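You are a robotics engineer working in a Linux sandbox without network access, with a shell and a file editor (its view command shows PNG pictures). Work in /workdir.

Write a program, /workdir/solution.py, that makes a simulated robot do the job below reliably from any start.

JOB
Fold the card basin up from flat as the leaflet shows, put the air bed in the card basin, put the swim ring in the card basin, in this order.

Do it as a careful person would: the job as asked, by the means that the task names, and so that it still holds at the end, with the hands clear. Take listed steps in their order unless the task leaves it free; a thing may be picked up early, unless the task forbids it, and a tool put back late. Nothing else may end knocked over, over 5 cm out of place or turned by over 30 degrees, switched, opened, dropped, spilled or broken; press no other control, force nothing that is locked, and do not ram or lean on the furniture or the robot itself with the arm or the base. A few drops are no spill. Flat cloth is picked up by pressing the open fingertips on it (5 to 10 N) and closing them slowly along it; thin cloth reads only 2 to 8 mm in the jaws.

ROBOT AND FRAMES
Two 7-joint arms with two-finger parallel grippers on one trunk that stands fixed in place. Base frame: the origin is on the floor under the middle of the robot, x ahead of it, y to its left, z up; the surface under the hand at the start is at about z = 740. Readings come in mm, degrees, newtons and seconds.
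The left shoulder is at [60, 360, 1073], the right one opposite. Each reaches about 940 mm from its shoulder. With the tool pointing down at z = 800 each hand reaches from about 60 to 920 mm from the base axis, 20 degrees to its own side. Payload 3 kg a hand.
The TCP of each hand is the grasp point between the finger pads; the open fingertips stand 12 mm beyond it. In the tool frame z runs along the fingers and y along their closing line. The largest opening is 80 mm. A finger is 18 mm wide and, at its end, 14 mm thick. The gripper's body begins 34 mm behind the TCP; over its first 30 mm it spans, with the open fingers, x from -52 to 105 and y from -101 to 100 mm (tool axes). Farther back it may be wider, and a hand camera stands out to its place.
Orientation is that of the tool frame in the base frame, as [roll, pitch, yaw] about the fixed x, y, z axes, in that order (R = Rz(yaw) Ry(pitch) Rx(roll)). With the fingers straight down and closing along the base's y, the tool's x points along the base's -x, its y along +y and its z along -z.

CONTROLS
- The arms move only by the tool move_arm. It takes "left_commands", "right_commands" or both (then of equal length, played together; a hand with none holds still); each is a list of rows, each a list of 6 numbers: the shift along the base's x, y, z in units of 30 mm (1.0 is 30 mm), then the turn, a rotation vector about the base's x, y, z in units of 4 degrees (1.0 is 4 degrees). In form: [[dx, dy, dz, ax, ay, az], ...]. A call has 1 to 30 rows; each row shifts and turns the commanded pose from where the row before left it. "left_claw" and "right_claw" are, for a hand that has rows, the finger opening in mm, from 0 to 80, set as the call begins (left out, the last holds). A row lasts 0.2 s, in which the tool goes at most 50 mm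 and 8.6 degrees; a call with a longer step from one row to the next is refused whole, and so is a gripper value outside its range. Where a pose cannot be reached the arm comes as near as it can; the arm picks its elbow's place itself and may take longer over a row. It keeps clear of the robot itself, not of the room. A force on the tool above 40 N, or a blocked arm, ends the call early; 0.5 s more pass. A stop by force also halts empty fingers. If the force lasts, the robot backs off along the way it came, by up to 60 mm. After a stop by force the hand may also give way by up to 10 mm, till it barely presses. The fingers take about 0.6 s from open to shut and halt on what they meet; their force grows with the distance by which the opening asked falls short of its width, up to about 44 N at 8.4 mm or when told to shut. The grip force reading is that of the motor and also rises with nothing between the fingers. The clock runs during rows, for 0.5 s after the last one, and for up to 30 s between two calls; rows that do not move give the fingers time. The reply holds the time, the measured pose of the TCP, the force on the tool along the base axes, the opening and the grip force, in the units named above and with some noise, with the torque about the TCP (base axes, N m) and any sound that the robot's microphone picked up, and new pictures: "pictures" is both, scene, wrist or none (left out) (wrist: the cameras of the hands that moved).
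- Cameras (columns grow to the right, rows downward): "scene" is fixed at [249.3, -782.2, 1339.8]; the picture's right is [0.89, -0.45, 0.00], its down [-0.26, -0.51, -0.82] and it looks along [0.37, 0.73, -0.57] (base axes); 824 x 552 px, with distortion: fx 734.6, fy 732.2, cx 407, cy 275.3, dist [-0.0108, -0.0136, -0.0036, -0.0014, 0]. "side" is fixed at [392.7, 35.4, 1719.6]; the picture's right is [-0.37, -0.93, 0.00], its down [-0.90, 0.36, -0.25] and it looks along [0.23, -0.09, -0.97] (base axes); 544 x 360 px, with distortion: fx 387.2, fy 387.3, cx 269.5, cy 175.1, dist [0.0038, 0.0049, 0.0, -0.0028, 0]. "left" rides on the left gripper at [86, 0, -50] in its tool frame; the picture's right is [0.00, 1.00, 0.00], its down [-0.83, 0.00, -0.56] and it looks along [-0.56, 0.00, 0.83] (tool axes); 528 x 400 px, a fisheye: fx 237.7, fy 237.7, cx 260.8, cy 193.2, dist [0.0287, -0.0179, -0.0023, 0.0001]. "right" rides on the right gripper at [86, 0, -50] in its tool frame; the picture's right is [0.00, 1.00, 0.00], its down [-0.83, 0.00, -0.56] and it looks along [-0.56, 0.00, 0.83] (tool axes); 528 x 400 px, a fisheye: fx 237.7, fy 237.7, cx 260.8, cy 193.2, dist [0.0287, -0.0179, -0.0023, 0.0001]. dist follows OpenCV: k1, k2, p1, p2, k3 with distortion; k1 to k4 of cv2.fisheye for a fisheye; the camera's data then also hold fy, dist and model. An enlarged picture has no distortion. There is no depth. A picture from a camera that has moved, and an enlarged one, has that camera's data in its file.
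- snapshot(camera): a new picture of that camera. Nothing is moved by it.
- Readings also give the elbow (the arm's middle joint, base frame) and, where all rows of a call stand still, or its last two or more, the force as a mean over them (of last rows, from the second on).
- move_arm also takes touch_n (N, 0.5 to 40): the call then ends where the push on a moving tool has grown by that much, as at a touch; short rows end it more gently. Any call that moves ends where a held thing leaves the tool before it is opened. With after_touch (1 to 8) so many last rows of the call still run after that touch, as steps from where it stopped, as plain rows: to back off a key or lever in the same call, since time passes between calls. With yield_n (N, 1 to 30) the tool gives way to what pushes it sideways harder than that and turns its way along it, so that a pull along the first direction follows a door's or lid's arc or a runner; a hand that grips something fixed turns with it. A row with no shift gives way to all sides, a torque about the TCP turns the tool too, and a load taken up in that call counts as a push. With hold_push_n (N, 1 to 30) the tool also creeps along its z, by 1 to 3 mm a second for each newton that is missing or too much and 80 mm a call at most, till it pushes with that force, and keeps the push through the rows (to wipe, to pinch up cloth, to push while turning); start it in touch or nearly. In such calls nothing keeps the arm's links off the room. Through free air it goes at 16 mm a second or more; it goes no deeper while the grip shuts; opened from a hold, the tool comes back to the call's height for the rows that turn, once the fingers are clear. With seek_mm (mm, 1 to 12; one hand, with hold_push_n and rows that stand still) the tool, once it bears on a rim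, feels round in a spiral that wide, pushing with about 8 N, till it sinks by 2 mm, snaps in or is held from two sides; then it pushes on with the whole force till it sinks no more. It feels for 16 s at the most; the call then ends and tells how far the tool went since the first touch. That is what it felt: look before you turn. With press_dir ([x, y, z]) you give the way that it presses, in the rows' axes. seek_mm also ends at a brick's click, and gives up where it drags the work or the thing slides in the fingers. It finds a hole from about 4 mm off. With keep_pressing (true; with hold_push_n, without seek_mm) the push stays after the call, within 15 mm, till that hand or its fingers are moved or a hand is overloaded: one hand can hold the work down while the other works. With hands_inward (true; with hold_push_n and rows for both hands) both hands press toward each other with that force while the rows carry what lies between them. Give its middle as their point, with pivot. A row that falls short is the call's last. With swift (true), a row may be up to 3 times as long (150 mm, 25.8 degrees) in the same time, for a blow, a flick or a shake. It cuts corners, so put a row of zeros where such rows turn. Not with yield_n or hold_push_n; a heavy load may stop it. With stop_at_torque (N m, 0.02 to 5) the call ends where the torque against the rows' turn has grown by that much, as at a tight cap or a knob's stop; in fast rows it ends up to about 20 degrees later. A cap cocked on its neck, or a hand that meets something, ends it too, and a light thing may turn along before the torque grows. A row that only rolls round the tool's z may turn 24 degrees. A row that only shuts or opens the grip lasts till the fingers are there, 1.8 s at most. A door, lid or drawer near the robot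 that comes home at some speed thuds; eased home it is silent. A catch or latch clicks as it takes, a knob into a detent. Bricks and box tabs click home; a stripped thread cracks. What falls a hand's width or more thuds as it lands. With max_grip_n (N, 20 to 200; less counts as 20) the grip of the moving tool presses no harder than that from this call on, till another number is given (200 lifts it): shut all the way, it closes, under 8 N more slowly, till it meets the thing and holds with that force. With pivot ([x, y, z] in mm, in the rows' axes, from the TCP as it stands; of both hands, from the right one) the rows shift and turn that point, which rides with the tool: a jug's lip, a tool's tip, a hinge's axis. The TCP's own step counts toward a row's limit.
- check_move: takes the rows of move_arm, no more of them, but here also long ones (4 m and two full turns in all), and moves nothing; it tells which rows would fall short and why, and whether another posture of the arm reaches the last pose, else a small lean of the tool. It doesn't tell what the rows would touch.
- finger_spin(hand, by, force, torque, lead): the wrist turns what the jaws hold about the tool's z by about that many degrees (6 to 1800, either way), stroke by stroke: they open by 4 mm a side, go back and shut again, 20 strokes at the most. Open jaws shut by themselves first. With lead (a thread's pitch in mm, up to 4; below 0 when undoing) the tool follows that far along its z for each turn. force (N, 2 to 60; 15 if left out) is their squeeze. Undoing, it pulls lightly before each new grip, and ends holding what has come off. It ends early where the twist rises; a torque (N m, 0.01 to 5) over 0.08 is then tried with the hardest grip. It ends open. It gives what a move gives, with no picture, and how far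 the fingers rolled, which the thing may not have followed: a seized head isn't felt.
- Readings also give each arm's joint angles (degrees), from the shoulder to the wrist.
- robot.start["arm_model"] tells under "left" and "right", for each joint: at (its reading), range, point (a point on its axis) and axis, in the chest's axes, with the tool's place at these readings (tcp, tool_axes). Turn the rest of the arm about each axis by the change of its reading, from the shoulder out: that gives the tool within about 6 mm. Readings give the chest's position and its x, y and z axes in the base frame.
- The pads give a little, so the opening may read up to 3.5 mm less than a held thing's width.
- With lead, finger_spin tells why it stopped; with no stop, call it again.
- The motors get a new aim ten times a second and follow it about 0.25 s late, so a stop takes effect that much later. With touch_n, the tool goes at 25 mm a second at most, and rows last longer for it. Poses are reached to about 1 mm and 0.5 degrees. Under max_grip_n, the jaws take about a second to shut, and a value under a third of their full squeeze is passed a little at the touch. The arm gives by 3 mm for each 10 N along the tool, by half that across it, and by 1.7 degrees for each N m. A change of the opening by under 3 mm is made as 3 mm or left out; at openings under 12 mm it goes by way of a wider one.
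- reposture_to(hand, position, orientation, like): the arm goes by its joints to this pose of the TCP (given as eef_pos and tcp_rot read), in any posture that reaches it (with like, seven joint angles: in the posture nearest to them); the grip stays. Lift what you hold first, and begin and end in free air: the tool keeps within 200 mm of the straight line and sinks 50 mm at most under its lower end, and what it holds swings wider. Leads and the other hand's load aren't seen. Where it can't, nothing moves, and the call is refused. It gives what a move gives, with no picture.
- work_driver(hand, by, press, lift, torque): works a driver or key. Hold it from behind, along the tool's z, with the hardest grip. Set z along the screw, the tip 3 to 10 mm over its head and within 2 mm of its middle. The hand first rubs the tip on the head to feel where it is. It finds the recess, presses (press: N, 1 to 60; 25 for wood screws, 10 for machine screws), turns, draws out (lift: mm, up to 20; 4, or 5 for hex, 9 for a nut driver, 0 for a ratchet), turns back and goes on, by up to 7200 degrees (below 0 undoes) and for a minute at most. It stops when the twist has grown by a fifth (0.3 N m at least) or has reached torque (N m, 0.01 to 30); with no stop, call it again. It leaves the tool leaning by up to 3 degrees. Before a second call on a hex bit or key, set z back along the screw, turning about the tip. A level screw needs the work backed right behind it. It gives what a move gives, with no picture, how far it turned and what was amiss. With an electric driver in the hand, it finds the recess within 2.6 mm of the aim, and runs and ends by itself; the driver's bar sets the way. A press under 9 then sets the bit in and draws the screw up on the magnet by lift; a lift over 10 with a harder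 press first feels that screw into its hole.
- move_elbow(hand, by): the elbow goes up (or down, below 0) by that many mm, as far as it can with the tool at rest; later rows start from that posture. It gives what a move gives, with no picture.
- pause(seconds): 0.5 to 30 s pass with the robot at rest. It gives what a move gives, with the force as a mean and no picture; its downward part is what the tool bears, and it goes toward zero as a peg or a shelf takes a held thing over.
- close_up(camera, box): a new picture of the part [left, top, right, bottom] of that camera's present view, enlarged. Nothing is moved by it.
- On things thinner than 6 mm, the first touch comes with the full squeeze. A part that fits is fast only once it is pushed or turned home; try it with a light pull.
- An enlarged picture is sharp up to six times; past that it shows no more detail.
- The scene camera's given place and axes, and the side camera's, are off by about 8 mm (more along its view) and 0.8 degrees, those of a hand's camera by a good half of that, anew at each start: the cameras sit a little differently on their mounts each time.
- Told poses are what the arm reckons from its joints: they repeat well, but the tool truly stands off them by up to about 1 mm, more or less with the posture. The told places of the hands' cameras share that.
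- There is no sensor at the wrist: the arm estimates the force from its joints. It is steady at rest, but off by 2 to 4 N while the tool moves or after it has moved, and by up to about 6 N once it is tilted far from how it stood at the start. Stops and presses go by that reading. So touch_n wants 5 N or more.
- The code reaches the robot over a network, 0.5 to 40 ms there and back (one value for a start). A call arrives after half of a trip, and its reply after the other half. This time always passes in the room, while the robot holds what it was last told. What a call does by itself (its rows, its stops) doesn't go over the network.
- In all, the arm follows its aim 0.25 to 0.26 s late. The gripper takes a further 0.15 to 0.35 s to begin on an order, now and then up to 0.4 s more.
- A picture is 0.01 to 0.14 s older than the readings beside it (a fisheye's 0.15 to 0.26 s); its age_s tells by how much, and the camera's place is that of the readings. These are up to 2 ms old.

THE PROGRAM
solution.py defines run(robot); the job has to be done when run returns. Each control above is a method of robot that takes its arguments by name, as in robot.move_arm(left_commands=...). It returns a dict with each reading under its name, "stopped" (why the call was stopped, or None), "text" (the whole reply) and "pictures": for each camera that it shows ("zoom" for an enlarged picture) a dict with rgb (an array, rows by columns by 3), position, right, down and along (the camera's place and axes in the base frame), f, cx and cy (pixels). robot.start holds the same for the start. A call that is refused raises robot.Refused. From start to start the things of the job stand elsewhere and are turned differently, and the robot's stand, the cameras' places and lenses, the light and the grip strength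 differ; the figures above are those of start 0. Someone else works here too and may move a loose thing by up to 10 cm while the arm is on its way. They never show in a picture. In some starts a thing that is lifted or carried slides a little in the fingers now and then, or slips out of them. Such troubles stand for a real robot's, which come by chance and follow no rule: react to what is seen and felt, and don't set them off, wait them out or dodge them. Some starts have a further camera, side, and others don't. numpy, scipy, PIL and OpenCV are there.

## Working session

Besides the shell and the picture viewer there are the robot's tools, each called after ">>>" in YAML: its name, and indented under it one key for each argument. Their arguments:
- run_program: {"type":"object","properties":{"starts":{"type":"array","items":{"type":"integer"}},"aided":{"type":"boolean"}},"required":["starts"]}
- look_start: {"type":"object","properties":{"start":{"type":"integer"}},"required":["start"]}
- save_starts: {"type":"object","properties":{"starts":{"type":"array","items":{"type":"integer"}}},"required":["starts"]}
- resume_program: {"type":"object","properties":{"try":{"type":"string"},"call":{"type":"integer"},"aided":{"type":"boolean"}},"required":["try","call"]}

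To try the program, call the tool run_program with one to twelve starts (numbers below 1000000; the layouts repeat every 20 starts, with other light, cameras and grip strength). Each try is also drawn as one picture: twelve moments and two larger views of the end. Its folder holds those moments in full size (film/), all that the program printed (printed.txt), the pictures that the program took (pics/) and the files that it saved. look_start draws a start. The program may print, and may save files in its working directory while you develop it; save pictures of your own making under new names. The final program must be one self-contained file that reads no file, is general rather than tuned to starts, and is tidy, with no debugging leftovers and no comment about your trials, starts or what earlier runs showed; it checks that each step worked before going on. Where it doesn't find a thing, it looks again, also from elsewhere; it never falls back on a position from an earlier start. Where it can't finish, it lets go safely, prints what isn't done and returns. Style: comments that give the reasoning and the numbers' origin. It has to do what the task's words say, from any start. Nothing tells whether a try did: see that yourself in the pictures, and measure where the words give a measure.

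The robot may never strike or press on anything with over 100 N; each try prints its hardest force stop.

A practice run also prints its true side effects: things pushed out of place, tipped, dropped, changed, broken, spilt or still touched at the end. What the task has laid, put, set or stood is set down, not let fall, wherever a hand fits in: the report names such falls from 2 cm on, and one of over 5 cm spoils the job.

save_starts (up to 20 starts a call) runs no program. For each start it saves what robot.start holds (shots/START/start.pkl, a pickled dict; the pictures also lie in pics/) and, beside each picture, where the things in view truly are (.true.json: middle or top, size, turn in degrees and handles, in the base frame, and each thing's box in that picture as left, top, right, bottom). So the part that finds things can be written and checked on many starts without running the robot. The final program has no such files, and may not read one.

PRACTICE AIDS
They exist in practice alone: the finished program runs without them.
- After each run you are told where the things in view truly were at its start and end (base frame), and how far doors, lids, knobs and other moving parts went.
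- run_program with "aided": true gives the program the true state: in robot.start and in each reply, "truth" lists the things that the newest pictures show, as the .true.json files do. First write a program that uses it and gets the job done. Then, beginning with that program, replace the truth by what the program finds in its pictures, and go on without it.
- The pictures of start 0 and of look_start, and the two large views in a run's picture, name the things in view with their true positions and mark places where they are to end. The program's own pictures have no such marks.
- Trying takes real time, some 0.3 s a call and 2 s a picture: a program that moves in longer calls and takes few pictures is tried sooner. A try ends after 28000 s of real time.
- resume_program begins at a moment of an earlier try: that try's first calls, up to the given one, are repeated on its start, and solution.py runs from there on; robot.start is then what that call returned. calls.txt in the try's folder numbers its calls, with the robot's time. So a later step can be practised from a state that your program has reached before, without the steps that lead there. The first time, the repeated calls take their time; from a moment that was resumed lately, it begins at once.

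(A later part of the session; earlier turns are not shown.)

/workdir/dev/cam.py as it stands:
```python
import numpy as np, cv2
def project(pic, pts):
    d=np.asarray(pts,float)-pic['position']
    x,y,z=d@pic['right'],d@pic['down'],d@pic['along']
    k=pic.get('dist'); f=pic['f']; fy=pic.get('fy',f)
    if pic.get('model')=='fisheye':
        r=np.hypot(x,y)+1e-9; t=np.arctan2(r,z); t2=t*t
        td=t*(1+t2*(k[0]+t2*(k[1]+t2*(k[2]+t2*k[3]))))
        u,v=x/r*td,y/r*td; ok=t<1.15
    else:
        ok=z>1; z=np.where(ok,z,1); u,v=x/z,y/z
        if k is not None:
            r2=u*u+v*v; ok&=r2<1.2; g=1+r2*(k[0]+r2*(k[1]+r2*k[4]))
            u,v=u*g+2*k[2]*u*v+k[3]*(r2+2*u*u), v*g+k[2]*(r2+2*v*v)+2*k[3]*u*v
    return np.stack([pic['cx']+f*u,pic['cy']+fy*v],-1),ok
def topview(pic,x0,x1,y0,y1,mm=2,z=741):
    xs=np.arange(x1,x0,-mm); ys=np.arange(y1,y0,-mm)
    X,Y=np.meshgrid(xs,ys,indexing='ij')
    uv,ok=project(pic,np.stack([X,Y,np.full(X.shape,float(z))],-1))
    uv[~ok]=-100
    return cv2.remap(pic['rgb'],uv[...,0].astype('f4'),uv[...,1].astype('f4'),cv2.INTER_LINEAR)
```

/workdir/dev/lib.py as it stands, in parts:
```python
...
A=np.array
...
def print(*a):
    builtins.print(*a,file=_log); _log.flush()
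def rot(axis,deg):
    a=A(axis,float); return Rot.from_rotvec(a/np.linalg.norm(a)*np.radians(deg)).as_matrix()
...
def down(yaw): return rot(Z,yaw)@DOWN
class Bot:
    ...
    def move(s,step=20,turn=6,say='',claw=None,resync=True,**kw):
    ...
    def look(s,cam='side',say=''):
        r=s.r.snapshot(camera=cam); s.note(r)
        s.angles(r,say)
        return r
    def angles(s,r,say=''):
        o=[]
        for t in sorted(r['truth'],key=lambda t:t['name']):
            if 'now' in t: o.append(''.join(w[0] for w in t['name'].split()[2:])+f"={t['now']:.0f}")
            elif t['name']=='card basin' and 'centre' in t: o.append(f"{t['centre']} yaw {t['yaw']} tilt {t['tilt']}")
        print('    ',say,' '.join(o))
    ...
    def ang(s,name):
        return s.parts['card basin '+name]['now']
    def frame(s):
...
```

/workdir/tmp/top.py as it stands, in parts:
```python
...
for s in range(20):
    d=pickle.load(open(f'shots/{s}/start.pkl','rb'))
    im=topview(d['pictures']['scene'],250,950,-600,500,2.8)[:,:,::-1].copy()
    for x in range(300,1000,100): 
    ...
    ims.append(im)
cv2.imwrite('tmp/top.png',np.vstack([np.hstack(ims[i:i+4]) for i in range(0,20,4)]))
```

```bash
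cd /workdir; ./pl 110 | grep -E "====|touch|drag|>>>" | sed -e 's/ l: p.*w[0-9.]* (rF.*//' -e 's/err\[[^]]*\]//' | grep -E "====|>>>"; ./pl 110 | grep -E "touch|drag" | sed -e 's/err\[[^]]*\]//' -e 's/(rF.*//'
```

```text
[4.8] ==== claw 0 lean 0 N 3
   >>> moved [-25.7  -1.3   0. ] 0.1
[11.5] ==== claw 0 lean 0 N 15
   >>> moved [38. -3.  0.] 0.0
[18.7] ==== claw 80 lean 0 N 4
   >>> moved [-29.7  -0.7   0. ] -0.9
[24.9] ==== claw 80 lean 0 N 15
   >>> moved [37.3 -2.3  0. ] -0.0
[31.6] ==== claw 80 lean 10 N 4
   >>> moved [-20.   -0.7   0. ] 0.0
[37.9] ==== claw 80 lean 10 N 15
   >>> moved [37.7 -2.   0. ] 0.0
[45.0] ==== claw 80 lean -10 N 8
   >>> moved [-31.7  -1.    0. ] 0.0
[52.1] ==== claw 0 lean 15 N 8
   >>> moved [31.3 -1.   0. ] -0.1
[59.3] ==== claw 0 lean -15 N 8
   >>> moved [-33.   -1.3   0. ] -0.0
[66.1] ==== claw 80 lean 3 N 8
   >>> moved [29.  -1.7  0. ] 0.3
[6.5] touch card l: p[587.2 -90.5 754.6]  F[ 1.7 -1.8  1. ] w0.0 
[10.0] drag l: p[546.  -90.2 754.5]  F[ 2.8 -0.9  3.9] w0.0 
[13.2] touch card l: p[561.8 -92.4 754.5]  F[ 1.6 -0.9  2. ] w0.0 
[16.7] drag l: p[600.7 -95.3 754.6]  F[-4.7 -0.2 12.9] w0.0 
[19.9] touch card l: p[600.3 -93.5 755. ]  F[ 1.3 -1.   0.6] w79.8 
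[23.4] drag l: p[559.9 -92.5 754.6]  F[ 3.6 -0.4  5.3] w79.8 
[26.4] touch card l: p[568.8 -95.9 755. ]  F[1.7 0.2 1.3] w79.8 
[29.9] drag l: p[608.6 -98.8 754.5]  F[-5.4  0.9 13.3] w79.8 
[32.6] touch card l: p[607.1 -95.3 756.2]  F[ 0.9 -1.3  0.6] w79.8 
[36.1] drag l: p[567.2 -95.2 755.9]  F[3.3 0.2 2.6] w79.8 
[39.4] touch card l: p[586.4 -99.3 755.9]  F[ 1.1 -0.8  1.5] w79.8 
[42.9] drag l: p[ 626.8 -101.6  755.8]  F[-5.1 -1.  13.6] w79.8 
[46.1] touch card l: p[624.5 -99.5 756. ]  F[ 2.  -0.6  0.7] w79.8 
[49.6] drag l: p[586.3 -99.9 755.8]  F[ 3.8 -1.1  6.9] w79.8 
[53.3] touch card l: p[ 591.4 -101.2  756.5]  F[ 1.3 -0.9  0.5] w0.0 
[56.8] drag l: p[ 631.  -101.7  756.5]  F[-3.4  0.3  8.5] w0.0 
[60.7] touch card l: p[ 624.1 -102.2  756.5]  F[0.6 0.1 1.8] w0.0 
[64.2] drag l: p[ 585.4 -102.7  756.5]  F[3.3 1.  8.1] w0.0 
[67.3] touch card l: p[ 589.5 -103.9  755.3]  F[0.6 0.4 2.2] w80.1 
[70.8] drag l: p[ 629.6 -104.7  755. ]  F[-2.9 -1.6  9.4] w80.1 
```

```bash
cd /workdir; cat > solution.py <<'E'
import sys; sys.path.insert(0,'/workdir/dev')
from lib import *
def run(robot):
    b=Bot(robot); P,Q,yaw=b.frame()
    b.move(left=[(P(20,20,40),down(yaw-90))],right=[(P(-200,-260,150),down(yaw+90))],claw={'left':40,'right':80},step=30,say='above')
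    b.move(left=[(P(20,20,5),None)],touch_n=6,step=3,say='touch card')
    b.move(left=[(b.cmd['left'][0],None,4)],hold_push_n=15,keep_pressing=True,say='hold')
    b.move(left=[(b.cmd['left'][0]+A([-105,0,0]),None)],step=6,hold_push_n=15,keep_pressing=True,say='drag')
    b.angles(b.last)
    b.move(left=[(b.cmd['left'][0]+A([0,0,60]),None),(b.cmd['left'][0]+A([0,300,150]),None)],step=30,say='away')
    P,Q,yaw=b.frame(); X=Q[:,0]; Y=Q[:,1]
    def pose(th,r=37,off=0):
        # gripper along a wall at th degrees, TCP r from the crease
        R=rot(Y,th-90)@down(yaw+90); u=rot(Y,th-90)@X
        return P(-68.5,-20,1)-r*R[:,2]+off*u,R
    th0=35
    p,R=pose(th0,90,-10)
    b.move(right=[(P(-200,-20,150),None),(p,R)],step=30,say='pre')
    b.move(right=[pose(th0,30,-10)],step=10,say='in')
    b.angles(b.last)
    b.move(right=[pose(th0,30,-20)],step=10,claw=50,say='close'); b.angles(b.last)
    b.move(right=[pose(th0,30,-10)],step=10,claw=25,say='close'); b.angles(b.last)
    b.move(right=[pose(th0,30,0)+(3,),pose(th0,30,0)+(3,)],claw=0,say='close'); b.angles(b.last)
    b.look('scene')
    cur=th0
    for th in (35,50,70,90,105,120,135):
        way=[pose(t,37)+(2,) for t in np.linspace(cur,th,int(abs(th-cur)/10)+2)[1:]]
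        r=b.move(right=way+[pose(th)+(3,)],say=f'th {th}'); print(r['right_torque'])
        b.angles(r)
        r=b.move(right=[pose(th,37,-15)+(3,),pose(th,37,-15)+(3,)],claw=50,say='open'); b.angles(r)
        r=robot.pause(seconds=5); b.angles(r)
        r=b.move(right=[pose(th)+(3,),pose(th)+(3,)],claw=0,say='shut')
        cur=th
E
```

```text
(no output)
```

>>> run_program:
  starts: [14]
  aided: true

```text
start 14: the program ran to its end; ended at 102 s after 39 calls; force stops 1, the hardest at 56 N; side effects: card pool is still touched; picture: runs/011_start14/film.png
truly, at the start (base frame, mm): card basin middle [587.0, -91.0, 741.0], turned 89.0 degrees; air bed middle [606.0, -420.0, 749.0], turned -4.0 degrees; card basin top [583.0, -91.0, 742.0], turned 89.0 degrees; swim ring middle [623.0, 167.0, 749.0], turned -88.0 degrees; card basin right back ear middle [499.0, 40.0, 741.0], turned to 0.0 degrees (shut 90.0, open 0.0); card basin left inner wall middle [582.0, -267.0, 741.0], turned to 0.0 degrees (shut 90.0, open 0.0); card basin left wall top middle [583.0, -241.0, 741.0], turned to 0.0 degrees (shut 90.0, open 0.0); card basin left back ear middle [493.0, -218.0, 741.0], turned to 0.0 degrees (shut 90.0, open 0.0); card basin left outer wall middle [584.0, -216.0, 741.0], turned to 0.0 degrees (shut 90.0, open 0.0); card basin back wall middle [495.0, -89.0, 741.0], turned to -0.0 degrees (shut 90.0, open 0.0); card basin right wall top middle [590.0, 59.0, 741.0], turned to 0.0 degrees (shut 90.0, open 0.0); card basin right outer wall middle [590.0, 33.0, 741.0], turned to 0.0 degrees (shut 90.0, open 0.0); card basin right inner wall middle [591.0, 85.0, 741.0], turned to 0.0 degrees (shut 90.0, open 0.0); card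 basin left front ear middle [674.0, -222.0, 741.0], turned to 0.0 degrees (shut 90.0, open 0.0); card basin right front ear middle [680.0, 35.0, 741.0], turned to 0.0 degrees (shut 90.0, open 0.0)
truly, at the end (base frame, mm): card basin middle [527.0, -89.0, 741.0], turned 90.0 degrees; air bed middle [606.0, -420.0, 749.0], turned -4.0 degrees; card basin top [523.0, -89.0, 742.0], turned 90.0 degrees; swim ring middle [623.0, 167.0, 749.0], turned -88.0 degrees; card basin back wall middle [437.0, -89.0, 750.0], turned to 21.6 degrees (shut 90.0, open 0.0); card basin left back ear middle [438.0, -218.0, 749.0], turned to -0.1 degrees (shut 90.0, open 0.0); card basin left outer wall middle [527.0, -214.0, 741.0], turned to 0.5 degrees (shut 90.0, open 0.0); card basin left wall top middle [527.0, -240.0, 741.0], turned to -0.1 degrees (shut 90.0, open 0.0); card basin right back ear middle [439.0, 40.0, 749.0], turned to -0.1 degrees (shut 90.0, open 0.0); card basin right outer wall middle [528.0, 35.0, 741.0], turned to 0.1 degrees (shut 90.0, open 0.0); card basin front wall middle [619.0, -90.0, 741.0], turned to 1.1 degrees (shut 90.0, open 0.0); card basin left inner wall middle [526.0, -265.0, 742.0], turned to -0.1 degrees (shut 90.0, open 0.0); card basin right wall top middle [528.0, 61.0, 741.0], turned to -0.0 degrees (shut 90.0, open 0.0); card basin left front ear middle [617.0, -219.0, 741.0], turned to 0.0 degrees (shut 90.0, open 0.0); card basin right inner wall middle [528.0, 86.0, 741.0], turned to -0.0 degrees (shut 90.0, open 0.0); card basin right front ear middle [619.0, 39.0, 741.0], turned to 0.0 degrees (shut 90.0, open 0.0)
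truly, parts that move: card basin right back ear turns from 90 (shut) to 0 (open) degrees: 0 at the start, -0.1 to 0 on the way, -0.1 at the end; card basin left inner wall turns from 90 (shut) to 0 (open) degrees: 0 at the start, -0.1 to 0 on the way, -0.1 at the end; card basin left wall top turns from 90 (shut) to 0 (open) degrees: 0 at the start, -0.1 to 0 on the way, -0.1 at the end; card basin left back ear turns from 90 (shut) to 0 (open) degrees: 0 at the start, -0.1 to 0 on the way, -0.1 at the end; card basin left outer wall turns from 90 (shut) to 0 (open) degrees: 0 at the start, 0 to 0.7 on the way, 0.5 at the end; card basin back wall turns from 90 (shut) to 0 (open) degrees: -0 at the start, -0 to 48.6 on the way, 21.6 at the end; card basin right wall top turns from 90 (shut) to 0 (open) degrees: 0 at the start, 0 to 0 on the way, -0 at the end; card basin right outer wall turns from 90 (shut) to 0 (open) degrees: 0 at the start, 0 to 0.2 on the way, 0.1 at the end
```

```bash
cd /workdir; ./pl 150 | sed -e 's/(lF[^)]*)//'
```

```text
[3.8] above l: p[607.1 -70.4 780.6] err[0.  1.  0.6] F[ 1.5  0.2 -1. ] w39.9 r: p[ 380.7 -347.1  889.7] err[-0.5 -0.4 -0.3] F[0.3 0.4 0.5] w80.1 
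[6.4] touch card l: p[607.2 -71.4 754.7] err[0.1 0.  9.7] F[ 2.3 -1.4  0.7] w39.9 (rF[0.  0.2 0. ]) TOUCH 11
[7.8] hold l: p[608.  -71.6 754.5] err[ 0.8 -0.2 -0.2] F[-1.2  0.9 14.6] w39.9 (rF[ 0.   0.2 -0.1]) 
[11.9] drag l: p[507.9 -71.3 754.5] err[4.9 0.3 0. ] F[ 6.2  0.9 16. ] w39.0 (rF[ 0.1  0.4 -0.1]) 
      [501.0, -92.0, 741.0] yaw 90.0 tilt 0
[15.1] away l: p[503.2 229.4 896.4] err[-4.7  0.7 -8.1] F[ 0.8 -1.7  0.7] w39.9 (rF[ 0.1  0.6 -0.3]) 
[19.6] pre r: p[ 351.2 -111.6  783.8] err[-1.1  0.  -0.6] F[-0.7  0.3  2.9] w80.1  
[21.4] in r: p[ 400.6 -113.   748.8] err[-0.9 -1.2 -1.2] F[-0.7  0.9  2.6] w80.1  
      [500.0, -92.0, 741.0] yaw 90.0 tilt 0
[22.6] close r: p[ 395.2 -112.6  741.3] err[-0.5 -0.9 -0.5] F[0.2 2.2 2.4] w50.1  
      [500.0, -92.0, 741.0] yaw 90.0 tilt 0
[23.9] close r: p[ 401.  -112.3  749. ] err[-0.5 -0.5 -1. ] F[-0.6  0.3  1.4] w24.9  
      [502.0, -92.0, 742.0] yaw 90.0 tilt 1
[25.6] close r: p[ 407.4 -112.2  759.2] err[ 0.2 -0.4  1. ] F[1.  1.3 6.2] w2.1  
      [505.0, -92.0, 741.0] yaw 90.0 tilt 0 bw=32 fw=1
      [505.0, -92.0, 741.0] yaw 90.0 tilt 0 bw=32 fw=1
[27.2] th 35 r: p[ 401.1 -112.2  761.6] err[-0.4 -0.4 -0.6] F[0.6 1.9 3. ] w1.8  
[0.32, 0.14, -0.16]
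      [499.0, -92.0, 742.0] yaw 90.0 tilt 1 bw=33 fw=1
[29.0] open r: p[ 392.  -112.7  749.2] err[-0.9 -1.  -0.7] F[-0.7  2.8  2.4] w49.8  
      [496.0, -92.0, 741.0] yaw 90.0 tilt 0 bw=14 fw=1
      [496.0, -92.0, 741.0] yaw 90.0 tilt 0 bw=14 fw=1
[36.3] shut r: p[ 400.6 -112.   761.4] err[-0.9 -0.2 -0.8] F[-0.8  2.6  3.1] w1.8  
[38.2] th 50 r: p[ 407.7 -112.8  768.9] err[-0.3 -1.  -0.4] F[0.  1.7 2. ] w1.8  
[-0.01, 0.22, -0.32]
      [500.0, -92.0, 742.0] yaw 90.0 tilt 0 bw=49 fw=1
[40.0] open r: p[ 395.9 -112.2  759.2] err[-0.6 -0.5 -0.5] F[0.2 1.3 1.4] w49.8  
      [502.0, -92.0, 741.0] yaw 90.0 tilt 0 bw=22 fw=1
      [502.0, -92.0, 741.0] yaw 90.0 tilt 0 bw=22 fw=1
[47.2] shut r: p[ 407.7 -112.1  769.2] err[-0.3 -0.3 -0.1] F[0.4 1.4 4.8] w3.3  
[49.6] th 70 r: p[ 418.4 -111.7  777.8] err[-0.7  0.1  2. ] F[-2.5  0.   8.7] w4.5  
[0.04, -0.05, -0.18]
      [521.0, -92.0, 741.0] yaw 90.0 tilt 0 bw=43 fw=1 low=1
[51.3] open r: p[ 404.5 -112.4  770.5] err[-0.5 -0.6 -0.1] F[1.5 1.8 1.5] w50.1  
      [521.0, -92.0, 741.0] yaw 90.0 tilt 0 bw=22 fw=1
      [521.0, -92.0, 741.0] yaw 90.0 tilt 0 bw=22 fw=1
[58.6] shut r: p[ 418.3 -112.6  775.5] err[-0.8 -0.8 -0.3] F[-1.1  1.3  0.7] w0.0  
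[61.0] th 90 r: p[ 431.3 -112.2  777.4] err[-0.5 -0.4 -0.6] F[-0.7  1.4  1.6] w0.0  
[-0.04, 0.11, -0.05]
      [524.0, -92.0, 741.0] yaw 90.0 tilt 0 bw=22 fw=1
[62.7] open r: p[ 416.3 -112.5  777.6] err[-0.5 -0.7 -0.4] F[-0.5  2.1  1.1] w49.5  
      [524.0, -92.0, 741.0] yaw 90.0 tilt 0 bw=22 fw=1
      [524.0, -92.0, 741.0] yaw 90.0 tilt 0 bw=22 fw=1
[70.0] shut r: p[ 430.9 -112.7  777.4] err[-0.9 -0.9 -0.6] F[-0.1  0.9  0.7] w0.0  
[71.9] th 105 r: p[ 440.7 -111.9  776. ] err[-0.7 -0.  -0.7] F[ 0.  -0.7  1. ] w0.0  
[-0.04, 0.3, -0.01]
      [524.0, -92.0, 741.0] yaw 90.0 tilt 0 bw=22 fw=1
[73.7] open r: p[ 426.6 -112.8  780.1] err[-0.3 -1.  -0.5] F[-0.4  0.2  0.5] w50.4  
      [524.0, -92.0, 741.0] yaw 90.0 tilt 0 bw=22 fw=1
      [524.0, -92.0, 741.0] yaw 90.0 tilt 0 bw=22 fw=1
[81.0] shut r: p[ 440.6 -112.6  776.2] err[-0.8 -0.7 -0.5] F[-1.  -0.2  0.2] w0.0  
[82.9] th 120 r: p[ 449.3 -112.3  772.7] err[-1.  -0.4 -0.3] F[ 0.2  1.1 -0.3] w0.0  
[-0.17, 0.6, 0.07]
      [524.0, -92.0, 741.0] yaw 90.0 tilt 0 bw=22 fw=1
[84.7] open r: p[ 437.3 -112.5  779.5] err[ 0.  -0.7 -1. ] F[ 0.4  0.1 -0.3] w49.8  
      [524.0, -92.0, 741.0] yaw 90.0 tilt 0 bw=22 fw=1
      [524.0, -92.0, 741.0] yaw 90.0 tilt 0 bw=22 fw=1
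[91.9] shut r: p[ 449.2 -111.9  772.3] err[-1.1 -0.  -0.7] F[-0.2  0.6  0.4] w0.0  
[93.1] th 135 r: p[ 454.3 -112.1  770.8] err[-3.6 -0.2  3.6] F[ 0.2 -0.6  1.4] w0.0  stopped in row 4 (right hand): the force on t
[-0.12, 0.21, -0.1]
      [524.0, -92.0, 741.0] yaw 90.0 tilt 0 bw=22 fw=1 low=1
[94.9] open r: p[ 449.2 -111.4  780.5] err[1.9 0.5 2.7] F[ 2.  -0.6  8.8] w49.8  
      [519.0, -91.0, 741.0] yaw 90.0 tilt 0 bw=22 fw=1 low=1
      [519.0, -91.0, 741.0] yaw 90.0 tilt 0 bw=22 fw=1 low=1
[102.2] shut r: p[ 456.7 -109.4  776. ] err[-1.2  2.5  8.8] F[-11.4  -1.7  32. ] w0.0  
```

```bash
cd /workdir; cat > solution.py <<'E'
import sys; sys.path.insert(0,'/workdir/dev')
from lib import *
def run(robot):
    b=Bot(robot); P,Q,yaw=b.frame()
    b.move(left=[(P(20,20,40),down(yaw-90))],right=[(P(-200,-260,150),down(yaw+90))],claw={'left':40,'right':80},step=30,say='above')
    b.move(left=[(P(20,20,5),None)],touch_n=6,step=3,say='touch card')
    b.move(left=[(b.cmd['left'][0],None,4)],hold_push_n=15,keep_pressing=True,say='hold')
    b.move(left=[(b.cmd['left'][0]+A([-112,0,0]),None)],step=6,hold_push_n=15,keep_pressing=True,say='drag')
    b.angles(b.last)
    b.move(left=[(b.cmd['left'][0]+A([0,0,60]),None),(b.cmd['left'][0]+A([0,300,150]),None)],step=30,say='away')
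    P,Q,yaw=b.frame(); X=Q[:,0]; Y=Q[:,1]
    def pose(th,r=30,off=0):
        R=rot(Y,th-90)@down(yaw+90); u=rot(Y,th-90)@X
        return P(-68.5,-20,1)-r*R[:,2]+off*u,R
    th0=35
    p,R=pose(th0,90,-10)
    b.move(right=[(P(-200,-20,150),None),(p,R)],step=30,say='pre')
    b.move(right=[pose(th0,28,-10)],step=10,say='in')
    b.move(right=[pose(th0,28,-10)],step=10,claw=25,say='close')
    b.move(right=[pose(th0,28,0)+(3,),pose(th0,28,0)+(3,)],claw=0,say='close'); b.angles(b.last)
    cur=th0
    for th in (70,90,105,122,122):
        way=[pose(t,32)+(2,) for t in np.linspace(cur,th,int(abs(th-cur)/10)+2)[1:]]
        r=b.move(right=way+[pose(th,32)+(3,)],say=f'th {th}'); print(r['right_torque'])
        b.angles(r)
        if th==cur or (th==122 and cur>60 and 'long' in locals()): r=robot.pause(seconds=20); b.angles(r,'held 20 s')
        if th==122: long=1
        r=b.move(right=[pose(th,32,-8)+(3,),pose(th,32,-8)+(3,)],claw=60,say='open'); b.angles(r)
        r=b.move(right=[pose(th,70,-8)],say='out'); b.angles(r)
        r=robot.pause(seconds=10); b.angles(r)
        P,Q,yaw=b.frame(); X=Q[:,0]; Y=Q[:,1]
        cur=b.ang('back wall')
        b.move(right=[pose(max(cur,35),80),pose(max(cur,35),32)],say='in')
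        r=b.move(right=[pose(max(cur,35),32)+(5,)],claw=0,say='shut'); b.angles(r)
    b.look('scene')
E
```

```text
(no output)
```

>>> run_program:
  starts: [14]
  aided: true

```text
start 14: the program ran to its end; ended at 155 s after 41 calls; force stops 1, the hardest at 40 N; side effects: card pool back is still touched; picture: runs/012_start14/film.png
truly, at the start (base frame, mm): card basin middle [587.0, -91.0, 741.0], turned 89.0 degrees; air bed middle [606.0, -420.0, 749.0], turned -4.0 degrees; card basin top [583.0, -91.0, 742.0], turned 89.0 degrees; swim ring middle [623.0, 167.0, 749.0], turned -88.0 degrees; card basin right back ear middle [499.0, 40.0, 741.0], turned to 0.0 degrees (shut 90.0, open 0.0); card basin left inner wall middle [582.0, -267.0, 741.0], turned to 0.0 degrees (shut 90.0, open 0.0); card basin left wall top middle [583.0, -241.0, 741.0], turned to 0.0 degrees (shut 90.0, open 0.0); card basin left back ear middle [493.0, -218.0, 741.0], turned to 0.0 degrees (shut 90.0, open 0.0); card basin left outer wall middle [584.0, -216.0, 741.0], turned to 0.0 degrees (shut 90.0, open 0.0); card basin back wall middle [495.0, -89.0, 741.0], turned to -0.0 degrees (shut 90.0, open 0.0); card basin right wall top middle [590.0, 59.0, 741.0], turned to 0.0 degrees (shut 90.0, open 0.0); card basin right outer wall middle [590.0, 33.0, 741.0], turned to 0.0 degrees (shut 90.0, open 0.0); card basin right inner wall middle [591.0, 85.0, 741.0], turned to 0.0 degrees (shut 90.0, open 0.0); card basin left front ear middle [674.0, -222.0, 741.0], turned to 0.0 degrees (shut 90.0, open 0.0); card basin right front ear middle [680.0, 35.0, 741.0], turned to 0.0 degrees (shut 90.0, open 0.0)
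truly, at the end (base frame, mm): card basin middle [571.0, -86.0, 741.0], turned 94.0 degrees; air bed middle [606.0, -420.0, 749.0], turned -4.0 degrees; card basin top [568.0, -86.0, 742.0], turned 94.0 degrees; swim ring middle [623.0, 167.0, 749.0], turned -88.0 degrees; card basin back wall middle [496.0, -91.0, 764.0], turned to 72.1 degrees (shut 90.0, open 0.0); card basin left back ear middle [505.0, -219.0, 762.0], turned to -0.0 degrees (shut 90.0, open 0.0); card basin left outer wall middle [580.0, -210.0, 741.0], turned to 0.0 degrees (shut 90.0, open 0.0); card basin right back ear middle [488.0, 38.0, 762.0], turned to -0.0 degrees (shut 90.0, open 0.0); card basin left wall top middle [582.0, -236.0, 741.0], turned to -0.0 degrees (shut 90.0, open 0.0); card basin right outer wall middle [563.0, 38.0, 741.0], turned to 0.1 degrees (shut 90.0, open 0.0); card basin front wall middle [663.0, -80.0, 741.0], turned to 0.9 degrees (shut 90.0, open 0.0); card basin left inner wall middle [583.0, -261.0, 741.0], turned to -0.0 degrees (shut 90.0, open 0.0); card basin right wall top middle [561.0, 64.0, 741.0], turned to -0.0 degrees (shut 90.0, open 0.0); card basin left front ear middle [670.0, -208.0, 741.0], turned to 0.0 degrees (shut 90.0, open 0.0); card basin right inner wall middle [560.0, 90.0, 741.0], turned to -0.0 degrees (shut 90.0, open 0.0); card basin right front ear middle [653.0, 49.0, 741.0], turned to 0.0 degrees (shut 90.0, open 0.0)
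truly, parts that move: card basin right back ear turns from 90 (shut) to 0 (open) degrees: 0 at the start, 0 to 0 on the way, -0 at the end; card basin left inner wall turns from 90 (shut) to 0 (open) degrees: 0 at the start, 0 to 0 on the way, -0 at the end; card basin left wall top turns from 90 (shut) to 0 (open) degrees: 0 at the start, 0 to 0 on the way, -0 at the end; card basin left back ear turns from 90 (shut) to 0 (open) degrees: 0 at the start, 0 to 0 on the way, -0 at the end; card basin left outer wall turns from 90 (shut) to 0 (open) degrees: 0 at the start, 0 to 0.1 on the way, 0 at the end; card basin back wall turns from 90 (shut) to 0 (open) degrees: -0 at the start, -0 to 122.3 on the way, 72.1 at the end; card basin right wall top turns from 90 (shut) to 0 (open) degrees: 0 at the start, 0 to 0 on the way, -0 at the end; card basin right outer wall turns from 90 (shut) to 0 (open) degrees: 0 at the start, 0 to 0.1 on the way, 0.1 at the end
```

```bash
cd /workdir; ./pl 150 | sed -e 's/(lF[^)]*)//' -e 's/err\[[^]]*\]//' | tail -n +8
```

```text
[22.1] in r: p[ 401.3 -112.2  748.7]  F[-0.8  2.   2.7] w80.1  
[23.5] close r: p[ 401.3 -112.2  748.7]  F[-0.7  1.9  2.4] w24.6  
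[25.2] close r: p[ 406.3 -112.   757.7]  F[0.  2.4 6.2] w1.8  
      [502.0, -92.0, 741.0] yaw 90.0 tilt 0 bw=33 fw=1
[28.0] th 70 r: p[ 418.7 -111.6  771.1]  F[-0.4  2.3  2.6] w1.8  
[0.04, 0.1, -0.11]
      [499.0, -91.0, 741.0] yaw 90.0 tilt 0 bw=69 fw=1
[29.7] open r: p[ 411.3 -112.4  767.8]  F[0.8 0.3 2. ] w60.0  
      [506.0, -92.0, 741.0] yaw 90.0 tilt 0 bw=33 fw=1
[30.8] out r: p[ 397.7 -112.6  803. ]  F[1.2 1.3 1.3] w60.0  
      [506.0, -92.0, 741.0] yaw 90.0 tilt 0 bw=33 fw=1
      [506.0, -92.0, 741.0] yaw 90.0 tilt 0 bw=33 fw=1
[43.7] in r: p[ 411.2 -112.3  758.7]  F[-0.2  2.3  2.7] w60.0  
[45.8] shut r: p[ 411.1 -112.7  758.9]  F[0.5 2.9 3.5] w1.8  
      [506.0, -92.0, 741.0] yaw 90.0 tilt 0 bw=34 fw=1
[49.4] th 90 r: p[ 437.3 -112.5  773.2]  F[-0.7  1.1  5.6] w1.8  
[-0.34, 0.08, 0.02]
      [506.0, -92.0, 741.0] yaw 91.0 tilt 0 bw=89 fw=1
[51.1] open r: p[ 429.5 -112.1  771.8]  F[1.  1.2 0.5] w60.0  
      [519.0, -91.0, 741.0] yaw 91.0 tilt 0 bw=45 fw=1
[52.2] out r: p[ 428.5 -113.   809.7]  F[1.  0.8 0.5] w60.0  
      [519.0, -91.0, 741.0] yaw 91.0 tilt 0 bw=45 fw=1
      [519.0, -91.0, 741.0] yaw 91.0 tilt 0 bw=45 fw=1
[65.5] in r: p[ 427.6 -113.5  762.5]  F[-0.1  0.7  2.7] w60.0  
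[67.8] shut r: p[ 427.7 -113.7  763.1]  F[1.2 1.1 5.7] w1.8  
      [519.0, -91.0, 741.0] yaw 91.0 tilt 0 bw=44 fw=1
[71.8] th 105 r: p[ 458.8 -113.3  772. ]  F[ 0.1 -1.   2.8] w1.8  
[0.02, 0.06, -0.11]
      [519.0, -92.0, 741.0] yaw 91.0 tilt 0 bw=104 fw=1
[73.5] open r: p[ 451.3 -113.1  773. ]  F[-0.6  0.3  1.1] w59.7  
      [531.0, -91.0, 741.0] yaw 92.0 tilt 0 bw=54 fw=1
[74.5] out r: p[ 461.1 -113.3  810.2]  F[0.1 2.  0.8] w59.7  
      [531.0, -91.0, 741.0] yaw 92.0 tilt 0 bw=54 fw=1
      [531.0, -91.0, 741.0] yaw 92.0 tilt 0 bw=54 fw=1
[88.0] in r: p[ 443.3 -113.3  765.9]  F[0.1 2.2 2.8] w59.7  
[90.1] shut r: p[ 443.5 -114.3  766.3]  F[1.  1.4 3.7] w1.8  
      [531.0, -91.0, 741.0] yaw 92.0 tilt 0 bw=53 fw=1
[94.1] th 122 r: p[ 479.2 -112.   768. ]  F[ 0.  -2.   3.9] w1.8  
[-0.04, 0.21, -0.16]
      [530.0, -90.0, 741.0] yaw 92.0 tilt 0 bw=122 fw=1
[95.8] open r: p[ 471.7 -112.4  774.2]  F[-3.2  0.5  9.3] w58.2  
      [552.0, -88.0, 741.0] yaw 93.0 tilt 0 bw=62 fw=1
[96.8] out r: p[ 493.  -112.9  803.9]  F[-0.5  0.3  1.1] w59.7  
      [554.0, -88.0, 741.0] yaw 93.0 tilt 0 bw=62 fw=1
      [554.0, -88.0, 741.0] yaw 93.0 tilt 0 bw=62 fw=1
[110.7] in r: p[ 468.  -113.8  771. ]  F[-0.6  1.1  3.4] w59.7  stopped in row 13 (right hand): the force on th
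[112.2] shut r: p[ 472.  -112.4  770.4]  F[-1.   0.9  5.1] w1.8  
      [555.0, -87.0, 741.0] yaw 93.0 tilt 0 bw=62 fw=1
[115.8] th 122 r: p[ 503.7 -110.9  769.3]  F[-1.3  0.2  4.9] w1.8  
[-0.17, 0.38, 0.06]
      [553.0, -88.0, 741.0] yaw 93.0 tilt 0 bw=122 fw=1
     held 20 s [553.0, -88.0, 741.0] yaw 93.0 tilt 0 bw=122 fw=1
[138.0] open r: p[ 496.9 -110.3  774.3]  F[-2.5  1.1  7.8] w58.2  
      [569.0, -86.0, 741.0] yaw 94.0 tilt 0 bw=72 fw=1
[139.0] out r: p[ 517.3 -109.8  804.7]  F[-0.6  0.3  0.5] w59.7  
      [570.0, -86.0, 741.0] yaw 94.0 tilt 0 bw=72 fw=1
      [570.0, -86.0, 741.0] yaw 94.0 tilt 0 bw=72 fw=1
[152.5] in r: p[ 494.4 -110.6  771.5]  F[-0.9  1.1  2. ] w59.7  
[155.0] shut r: p[ 494.5 -110.7  771.6]  F[-0.8  1.   1.7] w1.8  
      [572.0, -86.0, 741.0] yaw 94.0 tilt 0 bw=72 fw=1
      [572.0, -86.0, 741.0] yaw 94.0 tilt 0 bw=72 fw=1
```

```bash
cd /workdir; cat > tmp/top2.py <<'E'
import sys; sys.path.insert(0,'dev')
from cam import *; import pickle, json
ims=[]
for s,c in ((11,'side'),(11,'scene'),(3,'scene'),(1,'side')):
    d=pickle.load(open(f'shots/{s}/start.pkl','rb'))
    im=topview(d['pictures'][c],-100,400,-600,600,2,z=740)[:,:,::-1].copy()
    for x in range(-50,400,50): 
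        v=int((400-x)/2); cv2.line(im,(0,v),(600,v),(0,0,255) if x%100==0 else (0,200,200)); cv2.putText(im,str(x),(13,v-2),0,.35,(0,0,255))
    ims.append(im)
a=np.vstack([np.hstack(ims[:2]),np.hstack(ims[2:])])
j=json.load(open('runs/002_start11/pics/003_zoom.json')); j={k:(np.array(v) if isinstance(v,list) else v) for k,v in j.items()}
j['rgb']=cv2.imread('runs/002_start11/pics/003_zoom.png')
t=np.radians(-4); mm=0.35
V,U=np.meshgrid(np.arange(600,-600,-1)*mm,np.arange(360,-360,-1)*mm)
P=np.stack([484+U*np.cos(t)-V*np.sin(t),42+U*np.sin(t)+V*np.cos(t),0*U+742],-1)
uv,ok=project(j,P)
b=cv2.remap(j['rgb'],uv[...,0].astype('f4'),uv[...,1].astype('f4'),cv2.INTER_CUBIC)
cv2.imwrite('tmp/top.png',np.vstack([a,b]))
E
python3 tmp/top2.py
```

```text
(no output)
```

View /workdir/tmp/top.png

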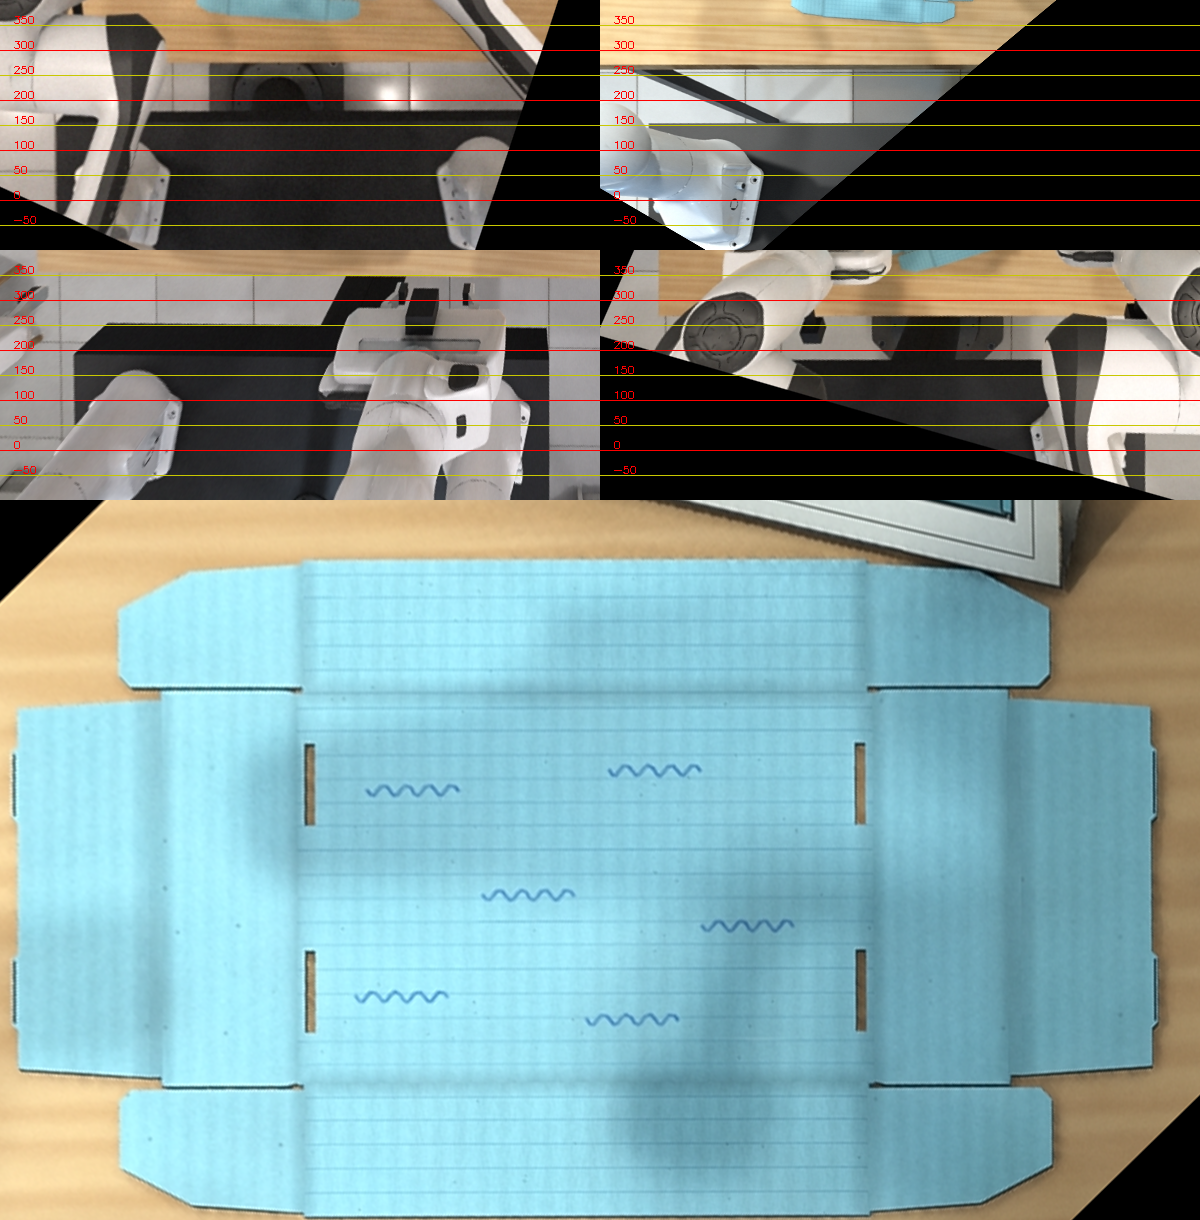

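```bash
cd /workdir; cat > solution.py <<'E'
import sys; sys.path.insert(0,'/workdir/dev')
from lib import *
def run(robot):
    b=Bot(robot)
    b.move(left=[(A([450,380,1050.]),None)],right=[(A([450,-100,950.]),down(90))],claw=80,step=30)
    first=True
    for y in (-100,50):
      for lean in (15,25,35,45,55):
        R=rot([0,1,0],-lean)@down(90); u=rot([0,1,0],-lean)@A([1.,0,0])
        way=[(A([450,y,900.]),R)]+[(A([x,y,742.])-20*u-12*R[:,2],R,1) for x in range(420,230,-10)]
        way[0]+=(2,)
        rows,_=b.rows('right',way)
        r=robot.check_move(right_commands=rows)
        if first: print(r.keys()); first=False
        print(y,lean,r['text'][:420].replace('\n',' | '))
E
```

```text
(no output)
```

>>> run_program:
  starts: [11]
  aided: true

```text
start 11: the program ran to its end; ended at 4 s after 11 calls; force stops 0; side effects: none; picture: runs/013_start11/film.png
truly, at the start (base frame, mm): card basin middle [484.0, 42.0, 741.0], turned -94.0 degrees; air bed middle [462.0, -224.0, 749.0], turned -39.0 degrees; card basin top [488.0, 42.0, 742.0], turned -94.0 degrees; swim ring middle [461.0, 389.0, 749.0], turned -113.0 degrees; card basin right back ear middle [566.0, -92.0, 741.0], turned to 0.0 degrees (shut 90.0, open 0.0); card basin leaflet middle [730.0, 42.0, 873.0], turned -107.0 degrees; card basin right inner wall middle [473.0, -133.0, 741.0], turned to 0.0 degrees (shut 90.0, open 0.0); card basin right wall top middle [474.0, -108.0, 741.0], turned to 0.0 degrees (shut 90.0, open 0.0); card basin right outer wall middle [476.0, -82.0, 741.0], turned to 0.0 degrees (shut 90.0, open 0.0); card basin left inner wall middle [496.0, 218.0, 741.0], turned to 0.0 degrees (shut 90.0, open 0.0); card basin left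 wall top middle [494.0, 192.0, 741.0], turned to 0.0 degrees (shut 90.0, open 0.0); card basin back wall middle [576.0, 36.0, 741.0], turned to -0.0 degrees (shut 90.0, open 0.0); card basin left outer wall middle [493.0, 167.0, 741.0], turned to 0.0 degrees (shut 90.0, open 0.0); card basin left back ear middle [583.0, 165.0, 741.0], turned to 0.0 degrees (shut 90.0, open 0.0); card basin left front ear middle [403.0, 177.0, 741.0], turned to 0.0 degrees (shut 90.0, open 0.0); card basin right front ear middle [385.0, -80.0, 741.0], turned to 0.0 degrees (shut 90.0, open 0.0)
truly, at the end (base frame, mm): card basin middle [484.0, 42.0, 741.0], turned -94.0 degrees; air bed middle [462.0, -224.0, 749.0], turned -39.0 degrees; card basin top [488.0, 42.0, 742.0], turned -94.0 degrees; swim ring middle [461.0, 389.0, 749.0], turned -113.0 degrees; card basin right wall top middle [474.0, -108.0, 741.0], turned to 0.0 degrees (shut 90.0, open 0.0); card basin right outer wall middle [476.0, -82.0, 741.0], turned to 0.0 degrees (shut 90.0, open 0.0); card basin right inner wall middle [473.0, -133.0, 741.0], turned to 0.0 degrees (shut 90.0, open 0.0); card basin right front ear middle [385.0, -80.0, 741.0], turned to 0.0 degrees (shut 90.0, open 0.0); card basin right back ear middle [566.0, -92.0, 741.0], turned to 0.0 degrees (shut 90.0, open 0.0); card basin front wall middle [393.0, 49.0, 741.0], turned to 0.0 degrees (shut 90.0, open 0.0); card basin back wall middle [576.0, 36.0, 741.0], turned to -0.0 degrees (shut 90.0, open 0.0); card basin leaflet middle [730.0, 42.0, 873.0], turned -107.0 degrees; card basin left outer wall middle [493.0, 167.0, 741.0], turned to 0.0 degrees (shut 90.0, open 0.0); card basin left front ear middle [403.0, 177.0, 741.0], turned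 to 0.0 degrees (shut 90.0, open 0.0); card basin left inner wall middle [496.0, 218.0, 741.0], turned to 0.0 degrees (shut 90.0, open 0.0); card basin left wall top middle [494.0, 192.0, 741.0], turned to 0.0 degrees (shut 90.0, open 0.0)
truly, parts that move: card basin right back ear turns from 90 (shut) to 0 (open) degrees: 0 at the start, 0 to 0 on the way, 0 at the end; card basin right inner wall turns from 90 (shut) to 0 (open) degrees: 0 at the start, 0 to 0 on the way, 0 at the end; card basin right wall top turns from 90 (shut) to 0 (open) degrees: 0 at the start, 0 to 0 on the way, 0 at the end; card basin right outer wall turns from 90 (shut) to 0 (open) degrees: 0 at the start, 0 to 0 on the way, 0 at the end; card basin left inner wall turns from 90 (shut) to 0 (open) degrees: 0 at the start, 0 to 0 on the way, 0 at the end; card basin left wall top turns from 90 (shut) to 0 (open) degrees: 0 at the start, 0 to 0 on the way, 0 at the end; card basin back wall turns from 90 (shut) to 0 (open) degrees: -0 at the start, -0 to -0 on the way, -0 at the end; card basin left outer wall turns from 90 (shut) to 0 (open) degrees: 0 at the start, 0 to 0 on the way, 0 at the end
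```

```bash
cd /workdir; ./pl 450
```

```text
[3.6]  l: p[ 450.3  379.6 1050.2] err[ 0.3 -0.4  0.2] F[ 0.3 -0.6 -0.1] w80.1 r: p[449.8 -99.9 950. ] err[-0.2  0.1  0. ] F[ 0.2 -0.3  0.2] w80.1 
dict_keys(['stopped', 'text', 'right hand would fall short', 'truth', 'pictures'])
-100 15 right hand would fall short: row 21 (row 21: the arm would meet the robot's body; short by 5.0 mm and 0.0 degrees; no clear posture reaches the last pose from here; it does with the tool turned by [0.0, 30.0, 0.0] degrees about the base axes)
-100 25 right hand would fall short: row 16, 17, 18, 19, 20, 21 (row 16: the arm would meet the robot's body; short by 8.0 mm and 0.0 degrees; no clear posture reaches the last pose from here)
-100 35 right hand would fall short: row 14, 15, 16, 17, 18, 19, 20, 21 (row 14: the arm would meet the robot's body; short by 4.0 mm and 0.0 degrees; no clear posture reaches the last pose from here)
-100 45 right hand would fall short: row 12, 13, 14, 15, 16, 17, 18, 19, 20, 21 (row 12: the arm would meet the robot's body; short by 8.0 mm and 0.0 degrees; no clear posture reaches the last pose from here)
-100 55 right hand would fall short: row 12, 13, 14, 15, 16, 17, 18, 19, 20, 21 (row 12: the arm would meet the robot's body; short by 9.0 mm and 0.0 degrees; no clear posture reaches the last pose from here)
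50 15 right hand would fall short: row 21 (row 21: the arm would meet the robot's body; short by 5.0 mm and 0.0 degrees; no clear posture reaches the last pose from here; it does with the tool turned by [0.0, 30.0, 0.0] degrees about the base axes)
50 25 right hand would fall short: row 16, 17, 18, 19, 20, 21 (row 16: the arm would meet the robot's body; short by 8.0 mm and 0.0 degrees; no clear posture reaches the last pose from here)
50 35 right hand would fall short: row 14, 15, 16, 17, 18, 19, 20, 21 (row 14: the arm would meet the robot's body; short by 4.0 mm and 0.0 degrees; no clear posture reaches the last pose from here)
50 45 right hand would fall short: row 12, 13, 14, 15, 16, 17, 18, 19, 20, 21 (row 12: the arm would meet the robot's body; short by 8.0 mm and 0.0 degrees; no clear posture reaches the last pose from here)
50 55 right hand would fall short: row 12, 13, 14, 15, 16, 17, 18, 19, 20, 21 (row 12: the arm would meet the robot's body; short by 9.0 mm and 0.0 degrees; no clear posture reaches the last pose from here)
```

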